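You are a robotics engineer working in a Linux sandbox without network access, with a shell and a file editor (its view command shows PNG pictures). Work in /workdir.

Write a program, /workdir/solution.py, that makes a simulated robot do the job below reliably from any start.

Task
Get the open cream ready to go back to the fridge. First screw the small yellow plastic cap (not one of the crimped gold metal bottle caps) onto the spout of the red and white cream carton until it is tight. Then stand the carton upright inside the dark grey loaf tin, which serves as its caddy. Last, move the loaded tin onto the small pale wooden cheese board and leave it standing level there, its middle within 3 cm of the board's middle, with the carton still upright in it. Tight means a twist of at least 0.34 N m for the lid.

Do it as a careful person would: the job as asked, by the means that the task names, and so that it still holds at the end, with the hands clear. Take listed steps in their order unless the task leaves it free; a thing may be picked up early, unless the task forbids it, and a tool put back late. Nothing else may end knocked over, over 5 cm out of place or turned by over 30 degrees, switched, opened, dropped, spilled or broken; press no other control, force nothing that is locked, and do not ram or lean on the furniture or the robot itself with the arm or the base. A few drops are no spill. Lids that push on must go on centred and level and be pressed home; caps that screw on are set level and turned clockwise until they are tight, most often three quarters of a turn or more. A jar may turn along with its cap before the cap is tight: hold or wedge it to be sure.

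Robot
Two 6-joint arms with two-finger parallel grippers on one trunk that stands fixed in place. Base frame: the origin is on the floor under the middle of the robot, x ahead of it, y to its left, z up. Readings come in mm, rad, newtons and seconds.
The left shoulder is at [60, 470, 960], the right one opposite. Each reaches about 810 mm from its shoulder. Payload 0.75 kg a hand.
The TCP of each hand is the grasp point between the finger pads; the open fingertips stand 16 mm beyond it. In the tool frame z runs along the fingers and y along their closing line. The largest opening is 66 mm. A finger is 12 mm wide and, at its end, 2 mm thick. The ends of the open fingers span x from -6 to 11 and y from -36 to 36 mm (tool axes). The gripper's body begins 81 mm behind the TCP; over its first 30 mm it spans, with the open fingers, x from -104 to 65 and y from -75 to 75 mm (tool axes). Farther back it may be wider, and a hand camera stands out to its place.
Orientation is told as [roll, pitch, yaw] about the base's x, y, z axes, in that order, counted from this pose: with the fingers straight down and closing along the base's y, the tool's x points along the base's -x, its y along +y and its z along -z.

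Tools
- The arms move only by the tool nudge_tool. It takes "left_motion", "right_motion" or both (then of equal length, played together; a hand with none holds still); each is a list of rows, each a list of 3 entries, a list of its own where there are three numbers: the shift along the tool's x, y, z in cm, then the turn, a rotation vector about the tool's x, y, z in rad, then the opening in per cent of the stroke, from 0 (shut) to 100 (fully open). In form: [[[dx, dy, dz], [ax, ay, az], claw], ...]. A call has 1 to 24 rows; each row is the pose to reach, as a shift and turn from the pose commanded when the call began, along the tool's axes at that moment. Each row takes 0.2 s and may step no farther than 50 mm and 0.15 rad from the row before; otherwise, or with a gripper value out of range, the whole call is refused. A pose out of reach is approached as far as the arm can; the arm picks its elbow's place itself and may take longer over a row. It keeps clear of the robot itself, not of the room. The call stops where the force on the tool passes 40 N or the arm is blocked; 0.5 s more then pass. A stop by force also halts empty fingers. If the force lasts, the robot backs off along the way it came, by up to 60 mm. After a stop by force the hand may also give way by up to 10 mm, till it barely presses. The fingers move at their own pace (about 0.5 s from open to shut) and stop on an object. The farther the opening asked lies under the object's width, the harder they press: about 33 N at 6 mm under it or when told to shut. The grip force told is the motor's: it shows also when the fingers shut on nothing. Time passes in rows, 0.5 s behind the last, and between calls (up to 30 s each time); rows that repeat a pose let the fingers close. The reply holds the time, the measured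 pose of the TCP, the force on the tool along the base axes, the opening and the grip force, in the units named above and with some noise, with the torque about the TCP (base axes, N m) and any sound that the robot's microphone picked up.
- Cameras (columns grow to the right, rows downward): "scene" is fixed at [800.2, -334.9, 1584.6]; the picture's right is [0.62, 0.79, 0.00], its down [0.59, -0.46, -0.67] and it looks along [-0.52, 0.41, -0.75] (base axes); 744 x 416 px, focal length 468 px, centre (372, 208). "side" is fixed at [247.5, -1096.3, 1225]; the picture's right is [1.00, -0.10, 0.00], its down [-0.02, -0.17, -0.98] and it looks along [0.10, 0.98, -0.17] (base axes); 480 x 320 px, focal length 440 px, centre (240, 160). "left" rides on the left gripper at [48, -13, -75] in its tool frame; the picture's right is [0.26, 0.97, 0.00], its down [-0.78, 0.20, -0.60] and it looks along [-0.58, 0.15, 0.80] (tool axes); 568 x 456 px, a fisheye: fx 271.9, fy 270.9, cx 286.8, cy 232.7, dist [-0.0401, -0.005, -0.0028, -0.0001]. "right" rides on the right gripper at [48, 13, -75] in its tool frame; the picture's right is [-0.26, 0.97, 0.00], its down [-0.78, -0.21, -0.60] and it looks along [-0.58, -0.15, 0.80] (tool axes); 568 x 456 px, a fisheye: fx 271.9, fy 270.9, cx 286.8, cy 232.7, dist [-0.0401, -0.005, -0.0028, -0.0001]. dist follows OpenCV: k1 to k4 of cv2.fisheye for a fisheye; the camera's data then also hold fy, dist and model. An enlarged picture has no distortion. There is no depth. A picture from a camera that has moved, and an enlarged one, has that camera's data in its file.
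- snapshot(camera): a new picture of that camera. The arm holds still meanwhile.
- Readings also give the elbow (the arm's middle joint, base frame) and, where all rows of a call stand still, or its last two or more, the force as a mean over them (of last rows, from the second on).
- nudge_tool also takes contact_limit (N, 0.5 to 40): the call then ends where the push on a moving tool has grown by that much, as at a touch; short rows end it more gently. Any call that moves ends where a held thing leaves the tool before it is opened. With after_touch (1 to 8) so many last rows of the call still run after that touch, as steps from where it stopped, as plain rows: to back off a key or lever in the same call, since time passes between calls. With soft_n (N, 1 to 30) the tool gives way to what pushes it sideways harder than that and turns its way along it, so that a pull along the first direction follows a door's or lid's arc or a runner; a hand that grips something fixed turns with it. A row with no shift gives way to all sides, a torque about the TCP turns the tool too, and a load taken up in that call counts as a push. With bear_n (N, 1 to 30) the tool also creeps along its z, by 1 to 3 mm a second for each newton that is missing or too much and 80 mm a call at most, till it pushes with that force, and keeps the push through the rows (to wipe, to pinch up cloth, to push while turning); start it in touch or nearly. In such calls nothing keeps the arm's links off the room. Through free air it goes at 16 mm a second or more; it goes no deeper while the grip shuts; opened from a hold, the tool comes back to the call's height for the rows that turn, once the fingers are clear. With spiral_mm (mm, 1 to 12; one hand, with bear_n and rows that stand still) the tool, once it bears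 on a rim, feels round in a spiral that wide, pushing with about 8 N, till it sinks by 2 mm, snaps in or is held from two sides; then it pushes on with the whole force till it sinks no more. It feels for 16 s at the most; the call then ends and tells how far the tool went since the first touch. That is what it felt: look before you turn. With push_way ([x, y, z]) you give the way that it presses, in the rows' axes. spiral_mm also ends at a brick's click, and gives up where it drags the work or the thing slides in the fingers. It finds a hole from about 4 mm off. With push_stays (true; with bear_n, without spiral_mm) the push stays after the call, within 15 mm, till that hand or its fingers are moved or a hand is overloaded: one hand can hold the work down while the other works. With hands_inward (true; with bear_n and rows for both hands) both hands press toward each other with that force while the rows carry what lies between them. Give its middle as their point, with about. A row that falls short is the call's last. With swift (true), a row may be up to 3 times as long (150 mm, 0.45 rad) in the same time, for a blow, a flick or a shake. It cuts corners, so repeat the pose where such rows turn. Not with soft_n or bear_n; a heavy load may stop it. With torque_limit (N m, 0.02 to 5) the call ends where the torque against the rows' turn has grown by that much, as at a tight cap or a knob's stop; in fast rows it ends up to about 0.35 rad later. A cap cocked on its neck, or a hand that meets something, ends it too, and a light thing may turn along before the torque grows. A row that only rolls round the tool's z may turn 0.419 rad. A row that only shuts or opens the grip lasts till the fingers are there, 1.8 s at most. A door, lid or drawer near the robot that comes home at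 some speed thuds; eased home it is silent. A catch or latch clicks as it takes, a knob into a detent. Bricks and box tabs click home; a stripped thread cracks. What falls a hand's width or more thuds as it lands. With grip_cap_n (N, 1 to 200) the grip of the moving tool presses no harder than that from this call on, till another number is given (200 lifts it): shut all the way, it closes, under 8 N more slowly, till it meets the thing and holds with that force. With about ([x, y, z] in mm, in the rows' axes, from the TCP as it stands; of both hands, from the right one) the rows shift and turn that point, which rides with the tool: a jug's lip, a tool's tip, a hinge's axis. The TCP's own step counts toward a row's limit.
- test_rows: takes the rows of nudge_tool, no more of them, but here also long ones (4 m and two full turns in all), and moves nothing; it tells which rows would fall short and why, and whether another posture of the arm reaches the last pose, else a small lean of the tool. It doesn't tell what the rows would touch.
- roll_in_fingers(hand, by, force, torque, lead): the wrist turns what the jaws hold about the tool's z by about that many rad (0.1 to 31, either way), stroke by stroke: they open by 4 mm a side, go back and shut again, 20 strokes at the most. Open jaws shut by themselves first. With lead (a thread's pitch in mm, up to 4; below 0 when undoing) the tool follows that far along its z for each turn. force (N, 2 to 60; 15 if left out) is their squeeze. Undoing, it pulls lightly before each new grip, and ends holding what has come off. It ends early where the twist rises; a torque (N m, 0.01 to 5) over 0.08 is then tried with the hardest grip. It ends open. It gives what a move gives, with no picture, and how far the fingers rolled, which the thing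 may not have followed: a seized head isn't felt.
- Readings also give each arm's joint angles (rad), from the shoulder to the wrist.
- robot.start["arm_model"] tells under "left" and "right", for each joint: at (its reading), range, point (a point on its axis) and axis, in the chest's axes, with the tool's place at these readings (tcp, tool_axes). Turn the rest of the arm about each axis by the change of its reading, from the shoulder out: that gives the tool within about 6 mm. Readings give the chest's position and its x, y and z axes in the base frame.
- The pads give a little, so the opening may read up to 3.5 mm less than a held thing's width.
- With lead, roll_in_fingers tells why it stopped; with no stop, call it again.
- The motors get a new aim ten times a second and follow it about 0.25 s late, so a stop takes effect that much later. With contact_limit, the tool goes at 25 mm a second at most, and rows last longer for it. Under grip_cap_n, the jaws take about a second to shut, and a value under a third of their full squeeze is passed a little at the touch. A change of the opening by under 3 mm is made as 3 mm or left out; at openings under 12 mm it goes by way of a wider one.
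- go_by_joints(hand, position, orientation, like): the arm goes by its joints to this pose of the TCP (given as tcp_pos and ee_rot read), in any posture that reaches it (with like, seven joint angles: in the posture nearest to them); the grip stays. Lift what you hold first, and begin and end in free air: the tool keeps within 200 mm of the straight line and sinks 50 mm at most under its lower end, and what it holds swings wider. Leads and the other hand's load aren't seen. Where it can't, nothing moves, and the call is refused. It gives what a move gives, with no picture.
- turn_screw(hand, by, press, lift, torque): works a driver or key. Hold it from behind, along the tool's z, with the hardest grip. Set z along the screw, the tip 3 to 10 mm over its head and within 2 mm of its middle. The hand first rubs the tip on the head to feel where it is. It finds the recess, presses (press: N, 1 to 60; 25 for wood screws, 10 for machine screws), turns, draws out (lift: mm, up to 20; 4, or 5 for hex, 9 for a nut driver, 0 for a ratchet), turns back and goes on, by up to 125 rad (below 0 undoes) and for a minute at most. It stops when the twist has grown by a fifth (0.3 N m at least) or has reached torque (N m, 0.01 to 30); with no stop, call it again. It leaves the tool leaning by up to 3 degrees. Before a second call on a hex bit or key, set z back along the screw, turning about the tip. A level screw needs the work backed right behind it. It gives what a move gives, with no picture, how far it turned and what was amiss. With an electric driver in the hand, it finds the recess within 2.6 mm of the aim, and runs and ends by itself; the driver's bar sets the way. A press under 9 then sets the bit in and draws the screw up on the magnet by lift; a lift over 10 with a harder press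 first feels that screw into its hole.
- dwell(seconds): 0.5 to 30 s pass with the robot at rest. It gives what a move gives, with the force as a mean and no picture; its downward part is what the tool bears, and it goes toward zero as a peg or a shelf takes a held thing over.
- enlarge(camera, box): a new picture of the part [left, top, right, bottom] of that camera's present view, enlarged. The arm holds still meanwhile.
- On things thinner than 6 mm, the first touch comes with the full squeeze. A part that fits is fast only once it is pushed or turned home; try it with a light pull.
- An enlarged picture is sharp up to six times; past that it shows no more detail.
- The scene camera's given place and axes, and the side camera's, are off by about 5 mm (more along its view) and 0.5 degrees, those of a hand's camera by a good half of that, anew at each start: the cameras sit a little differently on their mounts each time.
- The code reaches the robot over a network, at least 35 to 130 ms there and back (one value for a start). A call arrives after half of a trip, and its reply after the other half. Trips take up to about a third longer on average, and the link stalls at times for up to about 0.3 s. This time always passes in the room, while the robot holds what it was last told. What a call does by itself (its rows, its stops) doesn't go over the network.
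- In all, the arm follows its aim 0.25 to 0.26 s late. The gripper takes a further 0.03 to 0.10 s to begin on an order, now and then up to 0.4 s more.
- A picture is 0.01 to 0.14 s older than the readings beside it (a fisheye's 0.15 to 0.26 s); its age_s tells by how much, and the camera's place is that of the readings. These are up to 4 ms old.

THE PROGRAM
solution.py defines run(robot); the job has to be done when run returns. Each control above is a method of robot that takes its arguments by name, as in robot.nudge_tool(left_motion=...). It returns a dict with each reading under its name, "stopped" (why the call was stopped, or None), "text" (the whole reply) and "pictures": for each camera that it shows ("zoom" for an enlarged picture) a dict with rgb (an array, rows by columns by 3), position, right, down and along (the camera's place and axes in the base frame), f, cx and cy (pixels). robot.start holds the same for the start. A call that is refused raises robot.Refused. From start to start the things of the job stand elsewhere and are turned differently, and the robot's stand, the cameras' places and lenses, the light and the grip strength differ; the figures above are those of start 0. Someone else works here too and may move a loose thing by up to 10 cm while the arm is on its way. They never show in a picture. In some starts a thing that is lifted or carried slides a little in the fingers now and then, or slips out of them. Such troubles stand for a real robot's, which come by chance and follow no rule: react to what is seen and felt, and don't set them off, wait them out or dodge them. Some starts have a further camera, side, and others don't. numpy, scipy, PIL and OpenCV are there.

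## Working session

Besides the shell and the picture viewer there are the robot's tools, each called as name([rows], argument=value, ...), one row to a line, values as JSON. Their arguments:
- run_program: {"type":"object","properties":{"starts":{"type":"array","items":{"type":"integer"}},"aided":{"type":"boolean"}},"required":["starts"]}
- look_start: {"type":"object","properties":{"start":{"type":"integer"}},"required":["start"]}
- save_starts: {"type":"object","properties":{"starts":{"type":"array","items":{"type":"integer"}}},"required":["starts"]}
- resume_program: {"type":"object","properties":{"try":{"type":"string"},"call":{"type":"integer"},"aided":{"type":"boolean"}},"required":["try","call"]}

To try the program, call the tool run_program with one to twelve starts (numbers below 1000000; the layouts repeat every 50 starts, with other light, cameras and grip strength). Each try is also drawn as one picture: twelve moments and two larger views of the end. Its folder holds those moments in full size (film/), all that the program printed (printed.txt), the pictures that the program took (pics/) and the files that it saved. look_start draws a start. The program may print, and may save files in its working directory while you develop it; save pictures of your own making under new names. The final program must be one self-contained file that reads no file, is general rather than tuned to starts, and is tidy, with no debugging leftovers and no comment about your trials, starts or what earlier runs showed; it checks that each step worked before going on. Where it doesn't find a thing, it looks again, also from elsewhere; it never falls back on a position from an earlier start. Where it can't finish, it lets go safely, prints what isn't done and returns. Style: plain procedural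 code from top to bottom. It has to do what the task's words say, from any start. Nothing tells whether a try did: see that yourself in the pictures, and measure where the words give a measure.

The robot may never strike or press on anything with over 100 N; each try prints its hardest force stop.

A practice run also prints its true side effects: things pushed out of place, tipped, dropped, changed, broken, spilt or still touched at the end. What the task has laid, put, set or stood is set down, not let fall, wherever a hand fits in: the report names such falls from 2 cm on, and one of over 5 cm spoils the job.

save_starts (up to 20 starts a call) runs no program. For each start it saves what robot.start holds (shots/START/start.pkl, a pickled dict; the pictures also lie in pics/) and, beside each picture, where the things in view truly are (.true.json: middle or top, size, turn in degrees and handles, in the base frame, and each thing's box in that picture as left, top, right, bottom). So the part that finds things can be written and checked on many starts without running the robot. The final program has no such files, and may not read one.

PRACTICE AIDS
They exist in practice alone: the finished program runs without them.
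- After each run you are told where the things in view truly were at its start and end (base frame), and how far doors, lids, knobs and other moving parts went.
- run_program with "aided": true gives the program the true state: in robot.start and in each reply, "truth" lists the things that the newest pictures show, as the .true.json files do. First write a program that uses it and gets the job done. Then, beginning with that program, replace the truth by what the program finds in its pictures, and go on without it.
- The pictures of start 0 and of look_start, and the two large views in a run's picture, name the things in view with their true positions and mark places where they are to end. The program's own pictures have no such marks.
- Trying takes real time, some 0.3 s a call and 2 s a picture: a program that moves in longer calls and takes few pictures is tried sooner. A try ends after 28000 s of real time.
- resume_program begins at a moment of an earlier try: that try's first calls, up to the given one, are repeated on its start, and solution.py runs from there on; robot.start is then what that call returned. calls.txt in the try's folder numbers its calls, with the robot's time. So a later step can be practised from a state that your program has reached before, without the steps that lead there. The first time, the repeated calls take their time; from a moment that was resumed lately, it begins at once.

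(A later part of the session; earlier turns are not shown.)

```bash
cd /workdir; ls; ls dev runs; wc -l dev/p*.py dev/dbg.py; cat b.sh
```

```text
b.sh
dev
dev_old
pics
runs
shots
solution.py
start0
tools.py
v
dev:
base.py
dbg.py
ed.py
lg.py
ov.py
p1_motion.py
p2_shapes.py
p3_see.py
p4_find.py
p5_plan.py
p6_handle.py
p7_job.py
pics.py
t10.py
t11.py
t12.py
t13.py
t14.py
t15.py
t16.py
t2.py
t3.py
t4.py
t5.py
t6.py
t7.py
t8.py
t9.py
vis0.py
x8.py
x9.py
xc.py

runs:
002_start0
003_start0
004_start0
004_start2
004_start5
004_start7
005_start2
006_start12
007_start12
008_start12
009_start12
010_start12
011_start12
012_start14
013_start14
014_start12
015_start0
016_start12
017_start0
017_start12
017_start5
018_start12
019_start12
020_start0
020_start14
020_start2
  296 dev/p1_motion.py
  127 dev/p2_shapes.py
  329 dev/p3_see.py
  105 dev/p4_find.py
  252 dev/p5_plan.py
  224 dev/p6_handle.py
  259 dev/p7_job.py
    9 dev/pics.py
   76 dev/dbg.py
 1677 total
cd /workdir; cat dev/p[1-7]_*.py "$@" dev/dbg.py > solution.py; python3 -c "import solution"
```

```bash
cd /workdir; cat dev/p1_motion.py dev/p2_shapes.py
```

```text
import cv2
import numpy as np
from scipy.linalg import block_diag
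from scipy.spatial.transform import Rotation

# Lengths are in mm and angles in rad. A pose is a pair (position, rotation matrix) in the base frame.
UP = np.array([0.0, 0.0, 1.0])
DOWN = np.diag([-1.0, 1.0, -1.0])
ORIGIN = (np.zeros(3), np.eye(3))
TABLE = 860.0
TIP = 16.0
STROKE = 66.0
SHOULDER = {"left": np.array([60.0, 470.0, 960.0]), "right": np.array([60.0, -470.0, 960.0])}
JOINT_LOW = np.array([-3.0, -1.7, 0.42, -2.9, 0.15, -2.98])
JOINT_HIGH = np.array([3.0, 1.17, 3.0, 2.9, 2.15, 2.98])
JOINT_PLAY = np.array([4, 18, 7, 5, 5, 4]) * 1e-3
JOINT_STIFFNESS = np.array([43, 265, 227, 10.4, 37, 10.4]) * 1e3
JOINT_SAG = np.array([0, 9, 0, 0, 2, 0]) * 1e-3

state = {}
arms = {}
things = {}
cameras = {}


class Trouble(Exception):
    """A step did not work out."""


# ---------------------------------------------------------------- geometry

def rot_z(angle):
    c, s = np.cos(angle), np.sin(angle)
    return np.array([[c, -s, 0], [s, c, 0], [0, 0, 1.0]])


def rot_y(angle):
    c, s = np.cos(angle), np.sin(angle)
    return np.array([[c, 0, s], [0, 1.0, 0], [-s, 0, c]])


def rot_about(vector):
    return cv2.Rodrigues(np.asarray(vector, float))[0]


def rot_vector(R):
    return Rotation.from_matrix(R).as_rotvec()


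def wrap(angle, period=2 * np.pi):
    return (angle + period / 2) % period - period / 2


def flat(vector):
    return float(np.hypot(vector[0], vector[1]))


def at_height(p, z):
    return np.array([p[0], p[1], z], float)


def compose(outer, inner):
    return outer[0] + outer[1] @ inner[0], outer[1] @ inner[1]


def relative(frame, pose):
    return frame[1].T @ (pose[0] - frame[0]), frame[1].T @ pose[1]


def placed(pose, points):
    return points @ pose[1].T + pose[0]


def shifted(pose, shift):
    return pose[0] + shift, pose[1]


def yaw_of(pose):
    return np.arctan2(pose[1][1, 0], pose[1][0, 0])


def bearing(hand, p):
    return np.arctan2(p[1] - SHOULDER[hand][1], p[0] - SHOULDER[hand][0])


def pointing(heading, lean=0.0, roll=0.0):
    """Fingers down, leaning toward a heading, then rolled about their own direction."""
    return rot_z(heading) @ rot_y(-lean) @ DOWN @ rot_z(roll)


def forward(hand, q):
    waist = rot_z(q[0])
    forearm = waist @ rot_y(q[1] + q[2])
    R = forearm @ rot_z(q[3]) @ rot_y(q[4]) @ rot_z(q[5])
    return SHOULDER[hand] + waist @ rot_y(q[1]) @ [60, 0, 300] + 300 * forearm[:, 2] + 200 * R[:, 2], R


def inverse(hand, p, R):
    wrist = p - 200 * R[:, 2] - SHOULDER[hand]
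    upper, crook = np.hypot(60, 300), np.arctan2(60, 300)
    bend = np.arccos(np.clip((wrist @ wrist - upper ** 2 - 300 ** 2) / (600 * upper), -1, 1))
    waist = np.arctan2(wrist[1], wrist[0])
    lift = np.arctan2(flat(wrist), wrist[2]) - np.arctan2(300 * np.sin(bend), upper + 300 * np.cos(bend))
    W = (rot_z(waist) @ rot_y(lift + bend)).T @ R
    return np.array([waist, lift - crook, bend + crook, np.arctan2(W[1, 2], W[0, 2]),
                     np.arccos(np.clip(W[2, 2], -1, 1)), np.arctan2(W[2, 1], -W[2, 0])])


def true_pose(hand, q, offsets=None):
    """The hand's real pose at joint readings q: the joints' zero points and the arm's foot are off."""
    offsets = arms[hand]["offsets"] if offsets is None else offsets
    p, R = forward(hand, q + offsets[:6])
    return p + offsets[6:], R


def joints_for(hand, p, R):
    """The joint readings at which the hand really has this pose."""
    offsets = arms[hand]["offsets"]
    return inverse(hand, p - offsets[6:], R) - offsets[:6]


def slack(q):
    """How far the joints are from their limits and from a straight wrist."""
    return float(min(np.min(q - JOINT_LOW), np.min(JOINT_HIGH - q)))


# ---------------------------------------------------------------- readings

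def reading(hand, name):
    return np.array(state["reply"][f"{hand}_{name}"], float)


def read_pose(hand):
    return reading(hand, "tcp_pos"), Rotation.from_euler("xyz", reading(hand, "ee_rot")).as_matrix() @ DOWN


def read_joints(hand):
    return inverse(hand, *read_pose(hand))


def hand_pose(hand):
    return true_pose(hand, read_joints(hand))


def opening(hand):
    return float(reading(hand, "opening"))


# ---------------------------------------------------------------- motion

def nudge(hand, rows, **options):
    """Play rows of (shift in mm, turn) with the hand's present grip order; tell why they stopped."""
    motion = [[[float(v) / 10 for v in shift], [float(v) for v in turn], arms[hand]["claw"]] for shift, turn in rows]
    state["reply"] = state["robot"].nudge_tool(**{f"{hand}_motion": motion}, **options)
    return state["reply"]["stopped"]


def forget_aim(hand):
    """The commanded pose is no longer known: guess it from the reading."""
    arms[hand]["aim"] = read_joints(hand) - JOINT_SAG
    arms[hand]["doubt"] = (3 * JOINT_PLAY) ** 2
    arms[hand]["way"] = np.zeros(6)


def grip(hand, width, **options):
    arms[hand]["claw"] = float(np.clip(100 * width / STROKE, 0, 100))
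    nudge(hand, [(np.zeros(3), np.zeros(3))], **options)
    return opening(hand)


def leg(hand, start, end, pace):
    """Joint readings along a straight leg, turning whichever way the wrist allows; None if there is none."""
    (p0, R0), (p1, R1) = start, end
    quat = Rotation.from_matrix(R1 @ R0.T).as_quat()
    twist = wrap(2 * np.arctan2(quat[2], quat[3]))
    swing = rot_vector(rot_z(-twist) @ R1 @ R0.T)
    q0 = joints_for(hand, p0, R0)
    for turn in (twist, twist - 2 * np.pi * np.sign(twist)):
        rows = max(np.linalg.norm(p1 - p0) / pace, np.hypot(turn, np.linalg.norm(swing)) / min(0.125, pace / 200))
        count = int(np.ceil(rows)) + 1
        speed = np.minimum(1.0, 0.5 * np.minimum(np.arange(count), np.arange(count)[::-1]) + 0.5)
        path = np.array([joints_for(hand, p0 + t * (p1 - p0), rot_z(t * turn) @ rot_about(t * swing) @ R0)
                         for t in np.cumsum(speed) / speed.sum()])
        if slack(path) > min(0.0, slack(q0) - 0.02) and np.abs(np.diff(np.vstack([q0, path]), axis=0)).max() < 0.9:
            return list(path)
    return None


def plan(hand, start, poses, pace=35.0):
    path = []
    for end in poses:
        part = leg(hand, start, end, pace)
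        if part is None:
            return None
        path += part
        start = end
    return path


def play(hand, aims, **options):
    """Command the joints through these aims, in as many calls as it takes."""
    arm = arms[hand]
    steps, last = [], arm["aim"]
    for q in aims:
        for count in range(1, 30):
            part = [last + (q - last) * k / count for k in range(count + 1)]
            poses = [forward(hand, a) for a in part]
            if all(np.linalg.norm(a[0] - b[0]) < 49 and np.linalg.norm(rot_vector(a[1].T @ b[1])) < 0.147
                   for a, b in zip(poses, poses[1:])):
                break
        steps += part[1:]
        last = q
    while steps:
        p0, R0 = forward(hand, arm["aim"])
        count = 1
        while count < min(24, len(steps)) and np.linalg.norm(rot_vector(R0.T @ forward(hand, steps[count])[1])) < 2.8:
            count += 1
        part, steps = steps[:count], steps[count:]
        poses = [forward(hand, q) for q in part]
        stopped = nudge(hand, [(R0.T @ (p - p0), rot_vector(R0.T @ R)) for p, R in poses], **options)
        arm["aim"] = part[-1]
        p, R = read_pose(hand)
        if not stopped and (np.linalg.norm(p - poses[-1][0]) > 60 or np.linalg.norm(rot_vector(R.T @ poses[-1][1])) > 0.25):
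            stopped = "the arm did not follow"
        if stopped:
            forget_aim(hand)
            return stopped
    return None


def move(hand, *poses, pace=35.0, width=None, weight=None, free=True, ease=True):
    """Go through real poses on straight legs, changing over to bear a new weight (N) on the way.

    Each joint's aim leads by its friction and is eased at the end. In free air, what is missed corrects later aims."""
    arm = arms[hand]
    path = plan(hand, hand_pose(hand), poses, pace)
    if path is None:
        raise Trouble(f"the {hand} hand cannot reach {np.round(poses[-1][0])}")
    if width is not None:
        arm["claw"] = float(np.clip(100 * width / STROKE, 0, 100))
    first = last = read_joints(hand)
    weights = np.linspace(arm["weight"], arm["weight"] if weight is None else weight, len(path) + 1)[1:]
    way, aims = arm["way"], []
    for q, borne in zip(path, weights):
        moving = np.abs(q - last) > 1e-3
        way, last = np.where(moving, np.sign(q - last), way), np.where(moving, q, last)
        aims.append(q - JOINT_SAG + way * JOINT_PLAY + borne * jacobian(hand, q)[2] / JOINT_STIFFNESS)
    arm["way"], arm["weight"] = 0 * way if ease else way, weights[-1]
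    stopped = play(hand, aims + [aims[-1], aims[-1] + (arm["way"] - way) * JOINT_PLAY])
    if free and not stopped:
        noise = (0.6 * JOINT_PLAY) ** 2 * np.where(np.abs(path[-1] - first) > JOINT_PLAY, 0.2, 1.0)
        arm["doubt"] = arm["doubt"] + 0.002 ** 2
        gain = arm["doubt"] / (arm["doubt"] + noise)
        arm["aim"] = arm["aim"] + gain * (read_joints(hand) - path[-1])
        arm["doubt"] = arm["doubt"] * (1 - gain)
    return stopped


def twist(hand, angle, step=0.14, **options):
    """Roll the wrist alone; positive is clockwise for fingers that point down."""
    count = int(np.ceil(abs(angle) / step))
    return play(hand, [arms[hand]["aim"] + np.eye(6)[5] * angle * min(k + 1, count) / count for k in range(count + 2)], **options)


def jacobian(hand, q):
    return np.column_stack([(forward(hand, q + 1e-4 * e)[0] - forward(hand, q)[0]) / 1e-4 for e in np.eye(6)])


def inch(hand, change, rows=1, lead=1.0):
    """Change the joints by a little, taking up the friction of those that reverse."""
    arm = arms[hand]
    way = np.where(np.abs(change) > 5e-4, np.sign(change), arm["way"])
    start = arm["aim"] + lead * (way - arm["way"]) * JOINT_PLAY
    arm["way"] = way
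    return play(hand, [start + change * min(k + 1, rows) / rows for k in range(rows + 1)])


def sink(hand, depth, rows):
    p, R = read_pose(hand)
    return inch(hand, inverse(hand, p - depth * UP, R) - inverse(hand, p, R), rows)


def press(hand, force):
    """Add to the hand's downward push, in N."""
    return inch(hand, -force * jacobian(hand, read_joints(hand))[2] / JOINT_STIFFNESS, 3)


def line_up(hand, p):
    """Bring the TCP right above a point with the waist and the wrist's bend alone."""
    for _ in range(4):
        miss = (p - hand_pose(hand)[0])[:2]
        if flat(miss) < 0.45:
            break
        change = np.zeros(6)
        change[[0, 4]] = np.linalg.solve(jacobian(hand, read_joints(hand))[:2, [0, 4]], miss)
        inch(hand, change, lead=0.5)


# ---------------------------------------------------------------- shapes of the hand and of the things

def block(xs, ys, zs):
    """Points all over a box."""
    axes = [np.linspace(a, b, int(np.ceil((b - a) / 16)) + 1) for a, b in (xs, ys, zs)]
    points = np.stack(np.meshgrid(*axes), -1).reshape(-1, 3)
    return points[np.any((points == points.min(0)) | (points == points.max(0)), axis=1)]


HAND_BOXES = [((-22, 22), (-75, 75), (-98, -70)), ((-38, 30), (-36, 36), (-98, -85)), ((40, 62), (-25, 25), (-92, -70)),
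              ((-38, 30), (-28, 28), (-220, -98))]
HAND_PARTS = [block(*box) for box in HAND_BOXES] + [block((-22, 22), (-22, 22), (-13, 13)) @ rot_y(0.44).T + [-90, 0, -118]]
HAND_BODY = np.vstack(HAND_PARTS)
FINGER = np.array([[x, y, z] for z, left, right, thick in ((16, -3, 9, 3), (6, -6, 11, 7), (-4, -9, 13, 11), (-14, -12, 15, 15),
                                                           (-28, -18, 20, 21), (-42, -25, 28, 26), (-56, -25, 25, 26))
                   for x in (left, (left + right) / 2, right) for y in ((16 - z) * 0.08, thick)])
CARTON_HALF, CARTON_TOP, SPOUT_TOP = 27.0, 120.3, 132.2
CAP_RADIUS, CAP_HEIGHT = 13.5, 10.5
TIN_HALF, TIN_HEIGHT, TIN_FLOOR, TIN_SLOPE = np.array([125.0, 65.0]), 70.0, 4.0, 0.29
BOARD_HALF, BOARD_HEIGHT = np.array([100.0, 65.0]), 25.0
SIZE = {"cap": (CAP_RADIUS, CAP_RADIUS, CAP_HEIGHT), "carton": (28.5, 28.5, CARTON_TOP + 1),
        "tin": (*TIN_HALF, TIN_HEIGHT), "board": (*BOARD_HALF, BOARD_HEIGHT)}
BOXES = {name: [((-a, a), (-b, b), (0, top))] for name, (a, b, top) in SIZE.items()}
BOXES["carton"].append(((-14, 14), (-14, 14), (0, SPOUT_TOP + 3)))
BOXES["hand"] = HAND_BOXES + [((-115, -65), (-22, 22), (-140, -97)), ((-25, 28), (-58, 58), (-70, -25)),
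                              ((-14, 16), (-46, 46), (-25, TIP))]


def finger_points(width):
    finger = FINGER + [0, width / 2, 0]
    return np.vstack([finger, finger * [1, -1, 1]])


def thing_points(name):
    points = np.vstack([block(*box) for box in BOXES[name]])
    if name == "cap":
        return np.vstack([circle_edge(CAP_RADIUS + 0.5, z, ANY)[:, :3] for z in (0, CAP_HEIGHT)])
    if name == "tin":
        points[:, :2] *= 1 - TIN_SLOPE * (TIN_HEIGHT - points[:, 2:]) / TIN_HALF
    return points


# ---------------------------------------------------------------- outlines of things
# An outline has one row per point: position, direction of the edge, outward direction, and the kind of edge.

ANY, RED_ENDS, RED_BEGINS, BRIGHTENS, DARKENS, YELLOW_ENDS, GREY_ENDS = range(7)


def circle_edge(radius, z, kind, count=32):
    angle = (np.arange(count) + 0.5) * 2 * np.pi / count
    out = np.column_stack([np.cos(angle), np.sin(angle), 0 * angle])
    return np.column_stack([out * radius + z * UP, np.cross(UP, out), out, np.full(count, kind)])


def straight_edge(a, b, out, kind, count):
    a, b = np.array(a, float), np.array(b, float)
    rest = np.concatenate([(b - a) / np.linalg.norm(b - a), out, [kind]])
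    return np.hstack([a + (b - a) * (np.arange(count)[:, None] + 0.5) / count, np.tile(rest, (count, 1))])


def box_edge(a, b, z, kind, along, across, corner):
    ends = [straight_edge([s * a, corner - b, z], [s * a, b - corner, z], [s, 0, 0], kind, across) for s in (1, -1)]
    sides = [straight_edge([corner - a, s * b, z], [a - corner, s * b, z], [0, s, 0], kind, along) for s in (1, -1)]
    return np.vstack(ends + sides)


def facing(edge, eye, upward=0.0):
    toward = eye - edge[:, :3]
    toward /= np.linalg.norm(toward, axis=1)[:, None]
    return np.sum(toward * edge[:, 6:9], axis=1) + upward * toward[:, 2]


def cap_outline(eye, z=0.0):
    top, foot = circle_edge(12.8, z + 9.9, YELLOW_ENDS), circle_edge(CAP_RADIUS, z + 0.8, YELLOW_ENDS)
    return np.vstack([top[facing(top, eye) < 0], foot[facing(foot, eye) > 0]])


def carton_body(eye):
    top = box_edge(27.6, 27.6, CARTON_TOP, RED_ENDS, 12, 12, 2)
    foot = box_edge(CARTON_HALF, CARTON_HALF, 0, ANY, 8, 8, 2)
    parts = [top, foot[facing(foot, eye) > 0.1]]
    for sx in (1, -1):
        for sy in (1, -1):
            if max(sx * eye[0], sy * eye[1]) > CARTON_HALF + 12:
                x, y = sx * CARTON_HALF, sy * CARTON_HALF
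                parts.append(straight_edge([x, y, 4], [x, y, 110], [0.7 * sx, 0.7 * sy, 0], ANY, 14))
    return np.vstack(parts)


def flange_edge(eye, radius, z):
    """The part of the spout's flange that a cylinder of this radius and top leaves in view."""
    flange = circle_edge(16.45, 121.9, RED_BEGINS)
    sight = flange[:, :3] + (eye - flange[:, :3]) * (z - 121.9) / (eye[2] - 121.9)
    return flange[(np.hypot(sight[:, 0], sight[:, 1]) > radius + 1.5) & (facing(flange, eye) > -0.6) | (facing(flange, eye) > 0)]


def open_carton_outline(eye):
    return np.vstack([carton_body(eye), flange_edge(eye, 11.0, SPOUT_TOP),
                      circle_edge(11.0, SPOUT_TOP, DARKENS, 24), circle_edge(9.2, SPOUT_TOP, BRIGHTENS, 24)])


def closed_carton_outline(eye):
    top = circle_edge(12.8, SPOUT_TOP + 1.2, YELLOW_ENDS)
    return np.vstack([carton_body(eye), flange_edge(eye, CAP_RADIUS, SPOUT_TOP + 1.2), top[facing(top, eye) < 0]])


def tin_outline(eye):
    outer = box_edge(*TIN_HALF, 68.7, ANY, 24, 12, 14)
    outer[:, 9] = np.where(facing(outer, eye, -0.35) < 0, GREY_ENDS, ANY)
    return np.vstack([outer, box_edge(117, 57, TIN_HEIGHT, ANY, 24, 12, 10)])


def board_outline(eye):
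    upper, lower = box_edge(*BOARD_HALF, 20, ANY, 18, 12, 6), box_edge(*BOARD_HALF, 5, ANY, 18, 12, 6)
    return np.vstack([box_edge(95, 60, BOARD_HEIGHT, DARKENS, 18, 12, 4),
                      upper[facing(upper, eye, 1.0) > 0.3], lower[facing(lower, eye) > 0.2]])


def finger_outline(eye):
    parts = []
    for s in (1, -1):
        parts += [straight_edge([0, s * 32.65, TIP], [7, s * 32.65, TIP], [0, -0.3 * s, 1], BRIGHTENS, 6),
                  straight_edge([-1.6, s * 32.75, 14], [-19.9, s * 37.6, -38], [-1, -0.3 * s, 0], BRIGHTENS, 24),
                  straight_edge([8.85, s * 36.1, 13], [16, s * 50.85, -22], [0.5, s, 0], BRIGHTENS, 14)]
    return np.vstack(parts)
```

```bash
cd /workdir; cat dev/p3_see.py dev/p4_find.py
```

```text
# ---------------------------------------------------------------- cameras

def make_view(picture):
    """A picture with its lens and its camera's pose; hidden pixels are NaN in 'image'."""
    u, _, v = np.linalg.svd(np.column_stack([picture["right"], picture["down"], picture["along"]]))
    return {"rgb": picture["rgb"], "image": cv2.GaussianBlur(picture["rgb"].astype(np.float32), (0, 0), 0.7),
            "pose": (np.array(picture["position"], float), u @ v),
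            "focal": np.array([picture["f"], picture.get("fy", picture["f"])]),
            "centre": np.array([picture["cx"], picture["cy"]]),
            "dist": picture["dist"] if picture.get("model") == "fisheye" else None}


def to_pixels(view, points):
    """Pixels of points given in the camera's own axes."""
    if view["dist"] is None:
        scale = 1 / np.maximum(points[..., 2], 1e-3)
    else:
        radius = np.hypot(points[..., 0], points[..., 1]) + 1e-9
        angle = np.arctan2(radius, points[..., 2])
        a2, k = np.minimum(angle ** 2, 2.2), view["dist"]
        scale = angle * (1 + a2 * (k[0] + a2 * (k[1] + a2 * (k[2] + a2 * k[3])))) / radius
    return view["centre"] + view["focal"] * points[..., :2] * scale[..., None]


def eye_pose(view, change=0.0):
    """The camera's real pose, as far as the errors of its arm or its stand are known."""
    offsets = view["owner"]["offsets"] + change
    if "hand" in view:
        return compose(true_pose(view["hand"], view["joints"], offsets), view["owner"]["mount"])
    return view["pose"][0] + offsets[:3], rot_about(offsets[3:]) @ view["pose"][1]


def project(view, points):
    p, R = eye_pose(view)
    return to_pixels(view, (np.asarray(points, float) - p) @ R)


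def hide(view, points, rim=2):
    """Blank out what lies behind a convex body."""
    mask = np.zeros(view["rgb"].shape[:2], np.uint8)
    pixels = np.round(np.clip(project(view, points), -3000, 3000)).astype(np.int32)
    cv2.fillConvexPoly(mask, cv2.convexHull(pixels), 1)
    view["image"][cv2.dilate(mask, np.ones((2 * rim + 1, 2 * rim + 1), np.uint8)) > 0] = np.nan


def hide_load(view, hand):
    for name, held in arms[hand]["held"].items():
        hide(view, placed(compose(hand_pose(hand), held), thing_points(name)), 3)


def hand_view(hand, picture=None):
    """A picture of the hand's camera with the fingers blanked out."""
    view = make_view(picture or state["robot"].snapshot(camera=hand)["pictures"][hand])
    view.update(owner=arms[hand], hand=hand, joints=read_joints(hand))
    rows, columns = np.indices(view["rgb"].shape[:2])
    view["image"][(np.hypot(columns - view["centre"][0], rows - view["centre"][1]) > 272) | (rows > 408)] = np.nan
    tip = np.array([[-2, -0.5, 16], [8.5, -0.5, 16], [8.5, 2.7, 16], [12.5, 10.5, -4], [16.5, 19, -23], [-11, 2, -12],
                    [-20, 4.5, -38], [-28, 6.5, -60], [22, 3.5, -28], [19, 24, -32]])
    root = np.array([[17, 17, -24], [22, 3.5, -28], [30, 4, -38], [29, 30, -42], [30, 4, -55], [-20, 4.5, -38],
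                     [-28, 6.5, -60], [0, 40, -60]])
    for side in (1, -1):
        for part in (tip, root):
            hide(view, placed(hand_pose(hand), (part + [0, opening(hand) / 2, 0]) * [1, side, 1]))
    return view


def room_view(camera, picture=None):
    """A picture of a fixed camera with the arms blanked out."""
    view = make_view(picture or state["robot"].snapshot(camera=camera)["pictures"][camera])
    view["owner"] = cameras[camera]
    ball = block((-32, 32), (-32, 32), (-32, 32))
    for hand in arms:
        p, R = tool = hand_pose(hand)
        joints = [SHOULDER[hand], reading(hand, "elbow"), p - 200 * R[:, 2]]
        for a, b in zip(joints, joints[1:]):
            hide(view, np.vstack([a + ball, b + ball]))
        for part in HAND_PARTS + np.split(finger_points(opening(hand)), 2):
            hide(view, placed(tool, part))
        hide_load(view, hand)
    return view


# ---------------------------------------------------------------- fitting outlines to pictures

def edge_peaks(image, pixels, normals, kinds, reach):
    """The four best edges of the right kind along each normal: offsets, strengths, and which points are in view."""
    step = max(0.5, reach / 20)
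    offsets = np.arange(-reach - 2 * step, reach + 2.5 * step, step)
    grid = pixels[:, None] + offsets[None, :, None] * normals[:, None]
    along = normals[:, None, ::-1] * [-1, 1]
    colour = 12 + sum(cv2.remap(image, (grid + side * along).astype(np.float32), None, cv2.INTER_LINEAR,
                                borderValue=(np.nan,) * 3) for side in (-1.2, 0, 1.2)) / 3
    r, g, b = np.moveaxis(np.log(colour), 2, 0)
    cues = np.array([np.log(colour.sum(2)), r - g, r - b, 2 * g - r - b])
    light, red, warm, yellow = (cues[..., 2:] - cues[..., :-2]) / min(1.0, step)
    response = np.choose(kinds.astype(int)[:, None], [np.sqrt(light ** 2 + 2 * red ** 2 + 2 * warm ** 2), -red, red,
                                                      light, -light, -yellow, 2 * warm + 0.3 * np.abs(light)])
    response = np.maximum(response, 0)
    before, here, after = response[:, :-2], response[:, 1:-1], response[:, 2:]
    peaks = np.where((here > before) & (here >= after), here, 0)
    best = np.argsort(-peaks, axis=1)[:, :4]
    a, strength, c = (np.nan_to_num(np.take_along_axis(m, best, 1)) for m in (before, peaks, after))
    where = offsets[2:-2][best] + step * np.clip(0.5 * (a - c) / (a - 2 * strength + c - 1e-9), -0.5, 0.5)
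    weight = strength ** 2 / (strength ** 2 + 0.07 ** 2) * np.sqrt(strength / (strength[:, :1] + 1e-9))
    return where, weight, np.isfinite(here[:, here.shape[1] // 2])


def agreement(edge, match, seen):
    """How well an outline met edges, lengthwise or crosswise, whichever is worse; less if little of it is in view."""
    weights = seen * (1 - edge[:, 3:5].T ** 2)
    overall = match[seen].sum() / max(seen.sum(), 1)
    return float(np.min((weights @ match + 3 * overall) / (weights.sum(1) + 3)) * min(1.0, seen.mean() / 0.4))


def fit_outlines(view, outlines, place, size, tries=150):
    """Find the parameters (unit normal beforehand) at which the outlines lie on the picture's edges.

    place(x) gives each outline's pose in the camera's axes. Returns x, its covariance and each outline's score."""
    x, unit, reach = np.zeros(size), np.eye(size), None
    for _ in range(4):
        poses = place(x)
        edges = [outline(-R.T @ p) for outline, (p, R) in zip(outlines, poses)]

        def pixels_at(poses, column=None):
            return to_pixels(view, np.vstack([(e[:, :3] + (0.1 * e[:, column:column + 3] if column else 0)) @ R.T + p
                                              for e, (p, R) in zip(edges, poses)]))

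        pixels = pixels_at(poses)
        normals = (pixels_at(poses, 3) - pixels)[:, ::-1] * [1, -1]
        normals /= np.linalg.norm(normals, axis=1)[:, None] + 1e-12
        normals *= np.where(np.sum(normals * (pixels_at(poses, 6) - pixels), axis=1) < 0, -1, 1)[:, None]
        J = np.column_stack([100 * np.sum(normals * (pixels_at(place(x + 0.01 * e)) - pixels), axis=1) for e in unit])
        reach = max(3.0, reach / 2.7) if reach else float(np.clip(2.5 * np.percentile(np.linalg.norm(J, axis=1), 70), 6, 48))
        where, weight, seen = edge_peaks(view["image"], pixels, normals, np.concatenate([e[:, 9] for e in edges]), reach)
        steps = np.random.default_rng(0).normal(size=(tries, size))
        steps[0], tries = 0, 1
        for blur in np.geomspace(reach / 3, max(0.6, reach / 12), 8):
            miss = where - (steps @ J.T)[..., None]
            match = weight * np.exp(-0.5 * (miss / blur) ** 2)
            total = match.sum(2)
            stiffness = total / (total + 0.3) / (2 * blur) ** 2
            information = (J.T * stiffness[:, None]) @ J + unit
            pull = (stiffness * (match * miss).sum(2) / (total + 1e-9)) @ J - x - steps
            steps = steps + np.linalg.solve(information, pull[..., None])[..., 0]
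        best = np.argmax(match.max(2).sum(1) - np.sum((x + steps) ** 2, axis=1))
        x = x + steps[best]
    cuts = np.cumsum([len(e) for e in edges])[:-1]
    scores = [agreement(*part) for part in zip(edges, np.split(match[best].max(1), cuts), np.split(seen, cuts))]
    return x, np.linalg.inv(information[best]), scores


def calibrate_mount(hand, picture):
    """Find where the camera really sits on the hand from the open fingers in its picture."""
    view = make_view(picture)
    view["image"] += 60
    p, R = relative(read_pose(hand), view["pose"])

    def mount(x):
        return p + R @ (x[:3] * [2.0, 2.0, 4.5]), rot_about(0.004 * x[3:]) @ R

    x, _, [score] = fit_outlines(view, [finger_outline], lambda x: [relative(mount(x), ORIGIN)], 6)
    if score > arms[hand]["mount_score"]:
        arms[hand].update(mount=mount(x), mount_score=score)


def measure_load(view):
    """Find how the load really sits between the fingers of the hand that took this picture; return the fit's score."""
    arm = view["owner"]
    name, held = arm["load"], arm["held"]
    spread = np.array({"cap": [2.0, 0.5, 2.5, 0.0, 0.0, 0.0], "carton": [4.0, 1.5, 4.0, 0.02, 0.05, 0.02],
                       "tin": [4.0, 2.0, 4.0, 0.05, 0.06, 0.02]}[name])

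    def slid(x, pose):
        return compose((spread[:3] * x[:3], rot_about(spread[3:] * x[3:])), pose)

    x, _, [score] = fit_outlines(view, [things[name]["outline"]], lambda x: [relative(arm["mount"], slid(x, held[name]))], 6)
    if score > STILL_THERE[name]:
        arm["held"] = {other: slid(x, pose) for other, pose in held.items()}
    return score


# ---------------------------------------------------------------- one joint estimate of the errors and the things' poses

def unhidden(edge, pose, eye, others):
    """Mark the points of an outline that lie behind other things, so that they are left out."""
    points, eye = placed(pose, edge[:, :3]), placed(pose, eye)
    blocked = np.zeros(len(edge), bool)
    for name, other in others.items():
        a, b, top = SIZE[name]
        rise = np.maximum(other[0][2] + top - points[:, 2], 0) / np.maximum(eye[2] - points[:, 2], 1)
        ray = (points + np.linspace(0, 1, 7)[:, None, None] * rise[:, None] * (eye - points) - other[0]) @ other[1]
        taper = TIN_SLOPE * np.maximum(top - 8 - ray[..., 2], 0) * (name == "tin")
        within = (np.abs(ray[..., 0]) < a - taper) & (np.abs(ray[..., 1]) < b - taper)
        blocked |= (within != within[0]).any(0) | within[0] & (ray[0, :, 2] < 2)
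    edge = edge.copy()
    edge[blocked, :3] += 1e5 * UP
    return edge


def moved_by(pose, change):
    return pose[0] + [change[0], change[1], 0.0], rot_z(change[2]) @ pose[1]


def standing():
    """The poses of the things that are known and in no hand."""
    return {name: thing["pose"] for name, thing in things.items()
            if thing["pose"] is not None and name not in (*arms["left"]["held"], *arms["right"]["held"])}


def pose_of(name):
    for hand, arm in arms.items():
        if name in arm["held"]:
            return compose(hand_pose(hand), arm["held"][name])
    return things[name]["pose"]


def board_covered():
    board, tin = pose_of("board"), pose_of("tin")
    return bool(board and tin and np.all(np.abs(relative(board, tin)[0][:2]) < [170, 105]))


def inside(p, name):
    return bool(np.all(np.abs((p - things[name]["pose"][0]) @ things[name]["pose"][1])[:2] < SIZE[name][:2]))


def level_at(name, p):
    """The height of what a thing at this place stands on."""
    if name in ("cap", "carton") and "tin" in standing() and inside(p, "tin"):
        return things["tin"]["pose"][0][2] + TIN_FLOOR
    return TABLE + BOARD_HEIGHT * (name != "board" and "board" in standing() and inside(p, "board"))


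def tie(covariance, name, owner, link, spread, turn):
    """From now on a thing's errors are those that it takes from an arm or camera by this link, and some of its own."""
    slots = things[name]["slots"]
    covariance[slots] = link @ covariance[owner["slots"]]
    covariance[:, slots] = covariance[:, owner["slots"]] @ link.T
    covariance[slots, slots] += np.array([spread, spread, turn]) ** 2


def link_of(pose_for, size):
    """How a pose's place and turn on the table follow the errors of an arm or camera."""
    p, R = pose_for(np.zeros(size))
    poses = [pose_for(1e-4 * e) for e in np.eye(size)]
    return np.array([[q[0] - p[0], q[1] - p[1], yaw_of((q, S @ R.T))] for q, S in poses]).T / 1e-4


def sight_link(view, name, pose):
    top = shifted(pose, SIZE[name][2] * UP)
    seen = relative(eye_pose(view), top)

    def pose_for(change):
        eye = eye_pose(view, change)
        p, R = compose(eye, seen)
        return eye[0] + (p - eye[0]) * (top[0][2] - eye[0][2]) / (p[2] - eye[0][2]), R

    return link_of(pose_for, len(view["owner"]["slots"]))


def measure(view, names, guesses=None):
    """Fit things near their known poses, or near fresh guesses, together with the errors of the camera's pose."""
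    owner, guesses = view["owner"], guesses or {}
    covariance = state["covariance"].copy()
    covariance[owner["slots"], owner["slots"]] += owner["drift"] ** 2
    for name in names:
        covariance[things[name]["slots"], things[name]["slots"]] += np.array([0.8, 0.8, 0.008]) ** 2
        if name in guesses:
            tie(covariance, name, owner, sight_link(view, name, guesses[name]), 7.0, 0.07)
    slots = np.concatenate([owner["slots"]] + [things[name]["slots"] for name in names])
    root, count = np.linalg.cholesky(covariance[np.ix_(slots, slots)]), len(owner["slots"])
    poses = [guesses.get(name, things[name]["pose"]) for name in names]

    def place(x):
        change = root @ x
        eye = eye_pose(view, change[:count])
        return [relative(eye, moved_by(pose, own)) for pose, own in zip(poses, change[count:].reshape(-1, 3))]

    def outline(name, pose):
        others = {other: at for other, at in standing().items() if other != name and other in ("carton", "tin")}
        return lambda eye: unhidden(things[name]["outline"](eye), pose, eye, others)

    x, spread, scores = fit_outlines(view, [outline(*item) for item in zip(names, poses)], place, len(slots))
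    gain = covariance[:, slots] @ np.linalg.inv(root).T
    return {"guesses": guesses, "change": gain @ x, "covariance": covariance - gain @ (np.eye(len(x)) - spread) @ gain.T,
            "score": dict(zip(names, scores))}


def accept(result):
    state["covariance"] = result["covariance"]
    for owner in [*arms.values(), *cameras.values()]:
        owner["offsets"] = owner["offsets"] + result["change"][owner["slots"]]
    for name, thing in things.items():
        pose = result["guesses"].get(name, thing["pose"])
        thing["pose"] = pose and moved_by(pose, result["change"][thing["slots"]])


def arm_covariance(hand):
    """Beforehand the joints' zero points may be off by degrees, but the TCP by little while the fingers point down."""
    covariance = np.diag(np.append(np.radians([1.3, 1.3, 1.3, 3.0, 2.4, 3.0]), [6.0, 6.0, 5.0]) ** 2)
    q = inverse(hand, at_height(0.3 * SHOULDER[hand], 980) + [340, 0, 0], DOWN)
    J = np.hstack([jacobian(hand, q), np.eye(3)])
    return covariance - covariance @ J.T @ np.linalg.solve(J @ covariance @ J.T + 6.0 ** 2 * np.eye(3), J @ covariance)


def set_up(robot):
    state.update(robot=robot, reply=robot.start, cap="off")
    blocks = []

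    def slots(covariance):
        blocks.append(covariance)
        return sum(len(block) for block in blocks[:-1]) + np.arange(len(covariance))

    for hand in SHOULDER:
        picture = robot.start["pictures"][hand]
        arms[hand] = {"claw": 100.0, "load": None, "held": {}, "weight": 0.0, "offsets": np.zeros(9), "slots": slots(arm_covariance(hand)),
                      "drift": np.array([0.001, 0.001, 0.001, 0.003, 0.003, 0.003, 1.2, 1.2, 1.2]),
                      "mount": relative(read_pose(hand), make_view(picture)["pose"]), "mount_score": 0.5}
        forget_aim(hand)
        calibrate_mount(hand, picture)
    for camera in ("scene", "side"):
        if camera in robot.start["pictures"]:
            along = make_view(robot.start["pictures"][camera])["pose"][1][:, 2]
            cameras[camera] = {"offsets": np.zeros(6), "drift": np.array([1.0, 1.0, 1.0, 0.0, 0.0, 0.0]), "slots": slots(
                block_diag(5.0 ** 2 * np.eye(3) + 9.0 ** 2 * np.outer(along, along), 0.009 ** 2 * np.eye(3)))}
    for name, outline in (("cap", cap_outline), ("carton", open_carton_outline), ("tin", tin_outline), ("board", board_outline)):
        things[name] = {"outline": outline, "pose": None, "slots": slots(np.eye(3))}
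    state["covariance"] = block_diag(*blocks)


# ---------------------------------------------------------------- searching a picture for a thing

FOUND = {"cap": 0.55, "carton": 0.35, "tin": 0.5, "board": 0.48}
STILL_THERE = {"cap": 0.5, "carton": 0.3, "tin": 0.45, "board": 0.42}
CELL = 2.5
GRID = np.stack(np.meshgrid(np.arange(200, 800, CELL), np.arange(-520, 520, CELL), indexing="ij"), -1)


def colour_cues(image):
    r, g, b = np.moveaxis(np.log(image + 12), -1, 0)
    return {"red": r - g, "grey": b - r, "yellow": 2 * g - r - b, "light": np.log(image.sum(-1) + 36)}


def slopes(cue, soft):
    """The cue's gradient, with all strong edges counting alike."""
    smooth = cv2.GaussianBlur(cue, (7, 7), 1.0)
    gradient = np.nan_to_num(np.array(np.gradient(smooth)))
    return gradient / np.sqrt(np.sum(gradient ** 2, axis=0) + soft ** 2)


def stamp(points, values):
    """A small image with these values at these points around its middle."""
    half = int(np.abs(points[:, :2]).max() / CELL) + 4
    kernel = np.zeros((2 * half + 1, 2 * half + 1), np.float32)
    np.add.at(kernel, tuple(np.round(points[:, :2] / CELL + half).astype(int).T), values / len(points))
    return cv2.GaussianBlur(kernel, (0, 0), 0.7)


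def candidates(view, name, level, count):
    """Poses at which the rim of the thing's top and its colour match the picture, seen from above."""
    colour, soft, top, rim, turns = {
        "cap": ("yellow", 0.05, 8.0, circle_edge(CAP_RADIUS, 0, ANY), [0.0]),
        "carton": ("red", 0.05, CARTON_TOP, np.vstack([box_edge(27.6, 27.6, 0, ANY, 14, 14, 2), circle_edge(16.5, 0, ANY, 40)
                                                       * [1, 1, 1, 1, 1, 1, -1, -1, 1, 1]]), np.arange(0, 90, 7.5)),
        "tin": ("grey", 0.02, TIN_HEIGHT - 1, box_edge(*TIN_HALF, 0, ANY, 80, 40, 10), np.arange(0, 180, 4.5)),
        "board": ("yellow", 0.012, BOARD_HEIGHT - 3, box_edge(*(BOARD_HALF - 2), 0, ANY, 70, 45, 4), np.arange(0, 180, 4.5))}[name]
    pixels = project(view, np.dstack([GRID, np.full(GRID.shape[:2], level + top)])).astype(np.float32)
    cue = colour_cues(cv2.remap(view["image"], pixels, None, cv2.INTER_LINEAR, borderValue=(np.nan,) * 3))[colour]
    gradient = slopes(cue, soft).astype(np.float32)
    scores = []
    for turn in np.radians(turns):
        points, out = rim[:, :3] @ rot_z(turn).T, rim[:, 6:9] @ rot_z(turn).T
        scores.append(-sum(cv2.filter2D(gradient[k], -1, stamp(points, out[:, k]), borderType=cv2.BORDER_CONSTANT) for k in (0, 1)))
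    best, turn = np.max(scores, axis=0), np.radians(turns)[np.argmax(scores, axis=0)]
    best[(GRID[..., 0] < 290) | (GRID[..., 0] > 720) | (np.abs(GRID[..., 1]) > 440)] = -1
    found = []
    for _ in range(count):
        cell = np.unravel_index(np.argmax(best), best.shape)
        found.append((float(best[cell]), (at_height(GRID[cell], level), rot_z(turn[cell]))))
        best[np.linalg.norm(GRID - GRID[cell], axis=2) < 15] = -1
    return found


def colour_of(view, name, pose, size):
    """Median colour cues on a ring about the middle of the thing's top; size 1 is its rim."""
    a, b, top = SIZE[name]
    pixels = project(view, placed(pose, box_edge(size * a, size * b, top, ANY, 12, 12, 0)[:, :3])).astype(np.float32)
    colours = cv2.remap(view["image"], pixels[None], None, cv2.INTER_LINEAR, borderValue=(np.nan,) * 3)[0]
    colours = colours[np.isfinite(colours[:, 0])]
    return colour_cues(np.median(colours, axis=0) if len(colours) > 4 else np.full(3, np.nan))


def has_its_colour(view, name, pose):
    cues = colour_of(view, name, pose, 0.8 if name == "carton" else 0.55)
    if name == "cap":
        return cues["red"] > -0.07 and cues["yellow"] > 0.1
    if name == "carton":
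        return cues["red"] > 0.2
    if name == "tin":
        return cues["grey"] > -0.5 and cues["yellow"] < 0.1
    return cues["yellow"] > 0.08


def search(view, name):
    """Look all over a picture for a thing; tell whether it was found."""
    best, found = 0.0, None
    for level in [TABLE] + [TABLE + BOARD_HEIGHT] * (name != "board" and things[name]["pose"] is not None):
        for match, (p, R) in candidates(view, name, level, 4):
            pose = (at_height(p, level_at(name, p)), R)
            if match > 0.25 and abs(pose[0][2] - level) < 6 and has_its_colour(view, name, pose):
                result = measure(view, [name], {name: pose})
                if result["score"][name] > FOUND[name] and match + 2 * result["score"][name] > best:
                    best, found = match + 2 * result["score"][name], result
    if found:
        accept(found)
    return found is not None


def see(view, wanted, also=()):
    """Measure things in a picture where they are expected, and search it for the wanted ones that are not there."""
    names = [name for name in (*wanted, *also) if name in standing() and not (name == "board" and board_covered())]
    while names:
        result = measure(view, names)
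        for name in [name for name in wanted if name in names]:
            freer = measure(view, names, {**result["guesses"], name: things[name]["pose"]})
            if freer["score"][name] > max(result["score"][name] + 0.05, FOUND[name]):
                result = freer
        good = [name for name in names if result["score"][name] > STILL_THERE[name]]
        if good == names:
            accept(result)
            break
        names = good
    return [name for name in wanted if name in names or name == "board" and board_covered() or search(view, name)]
```

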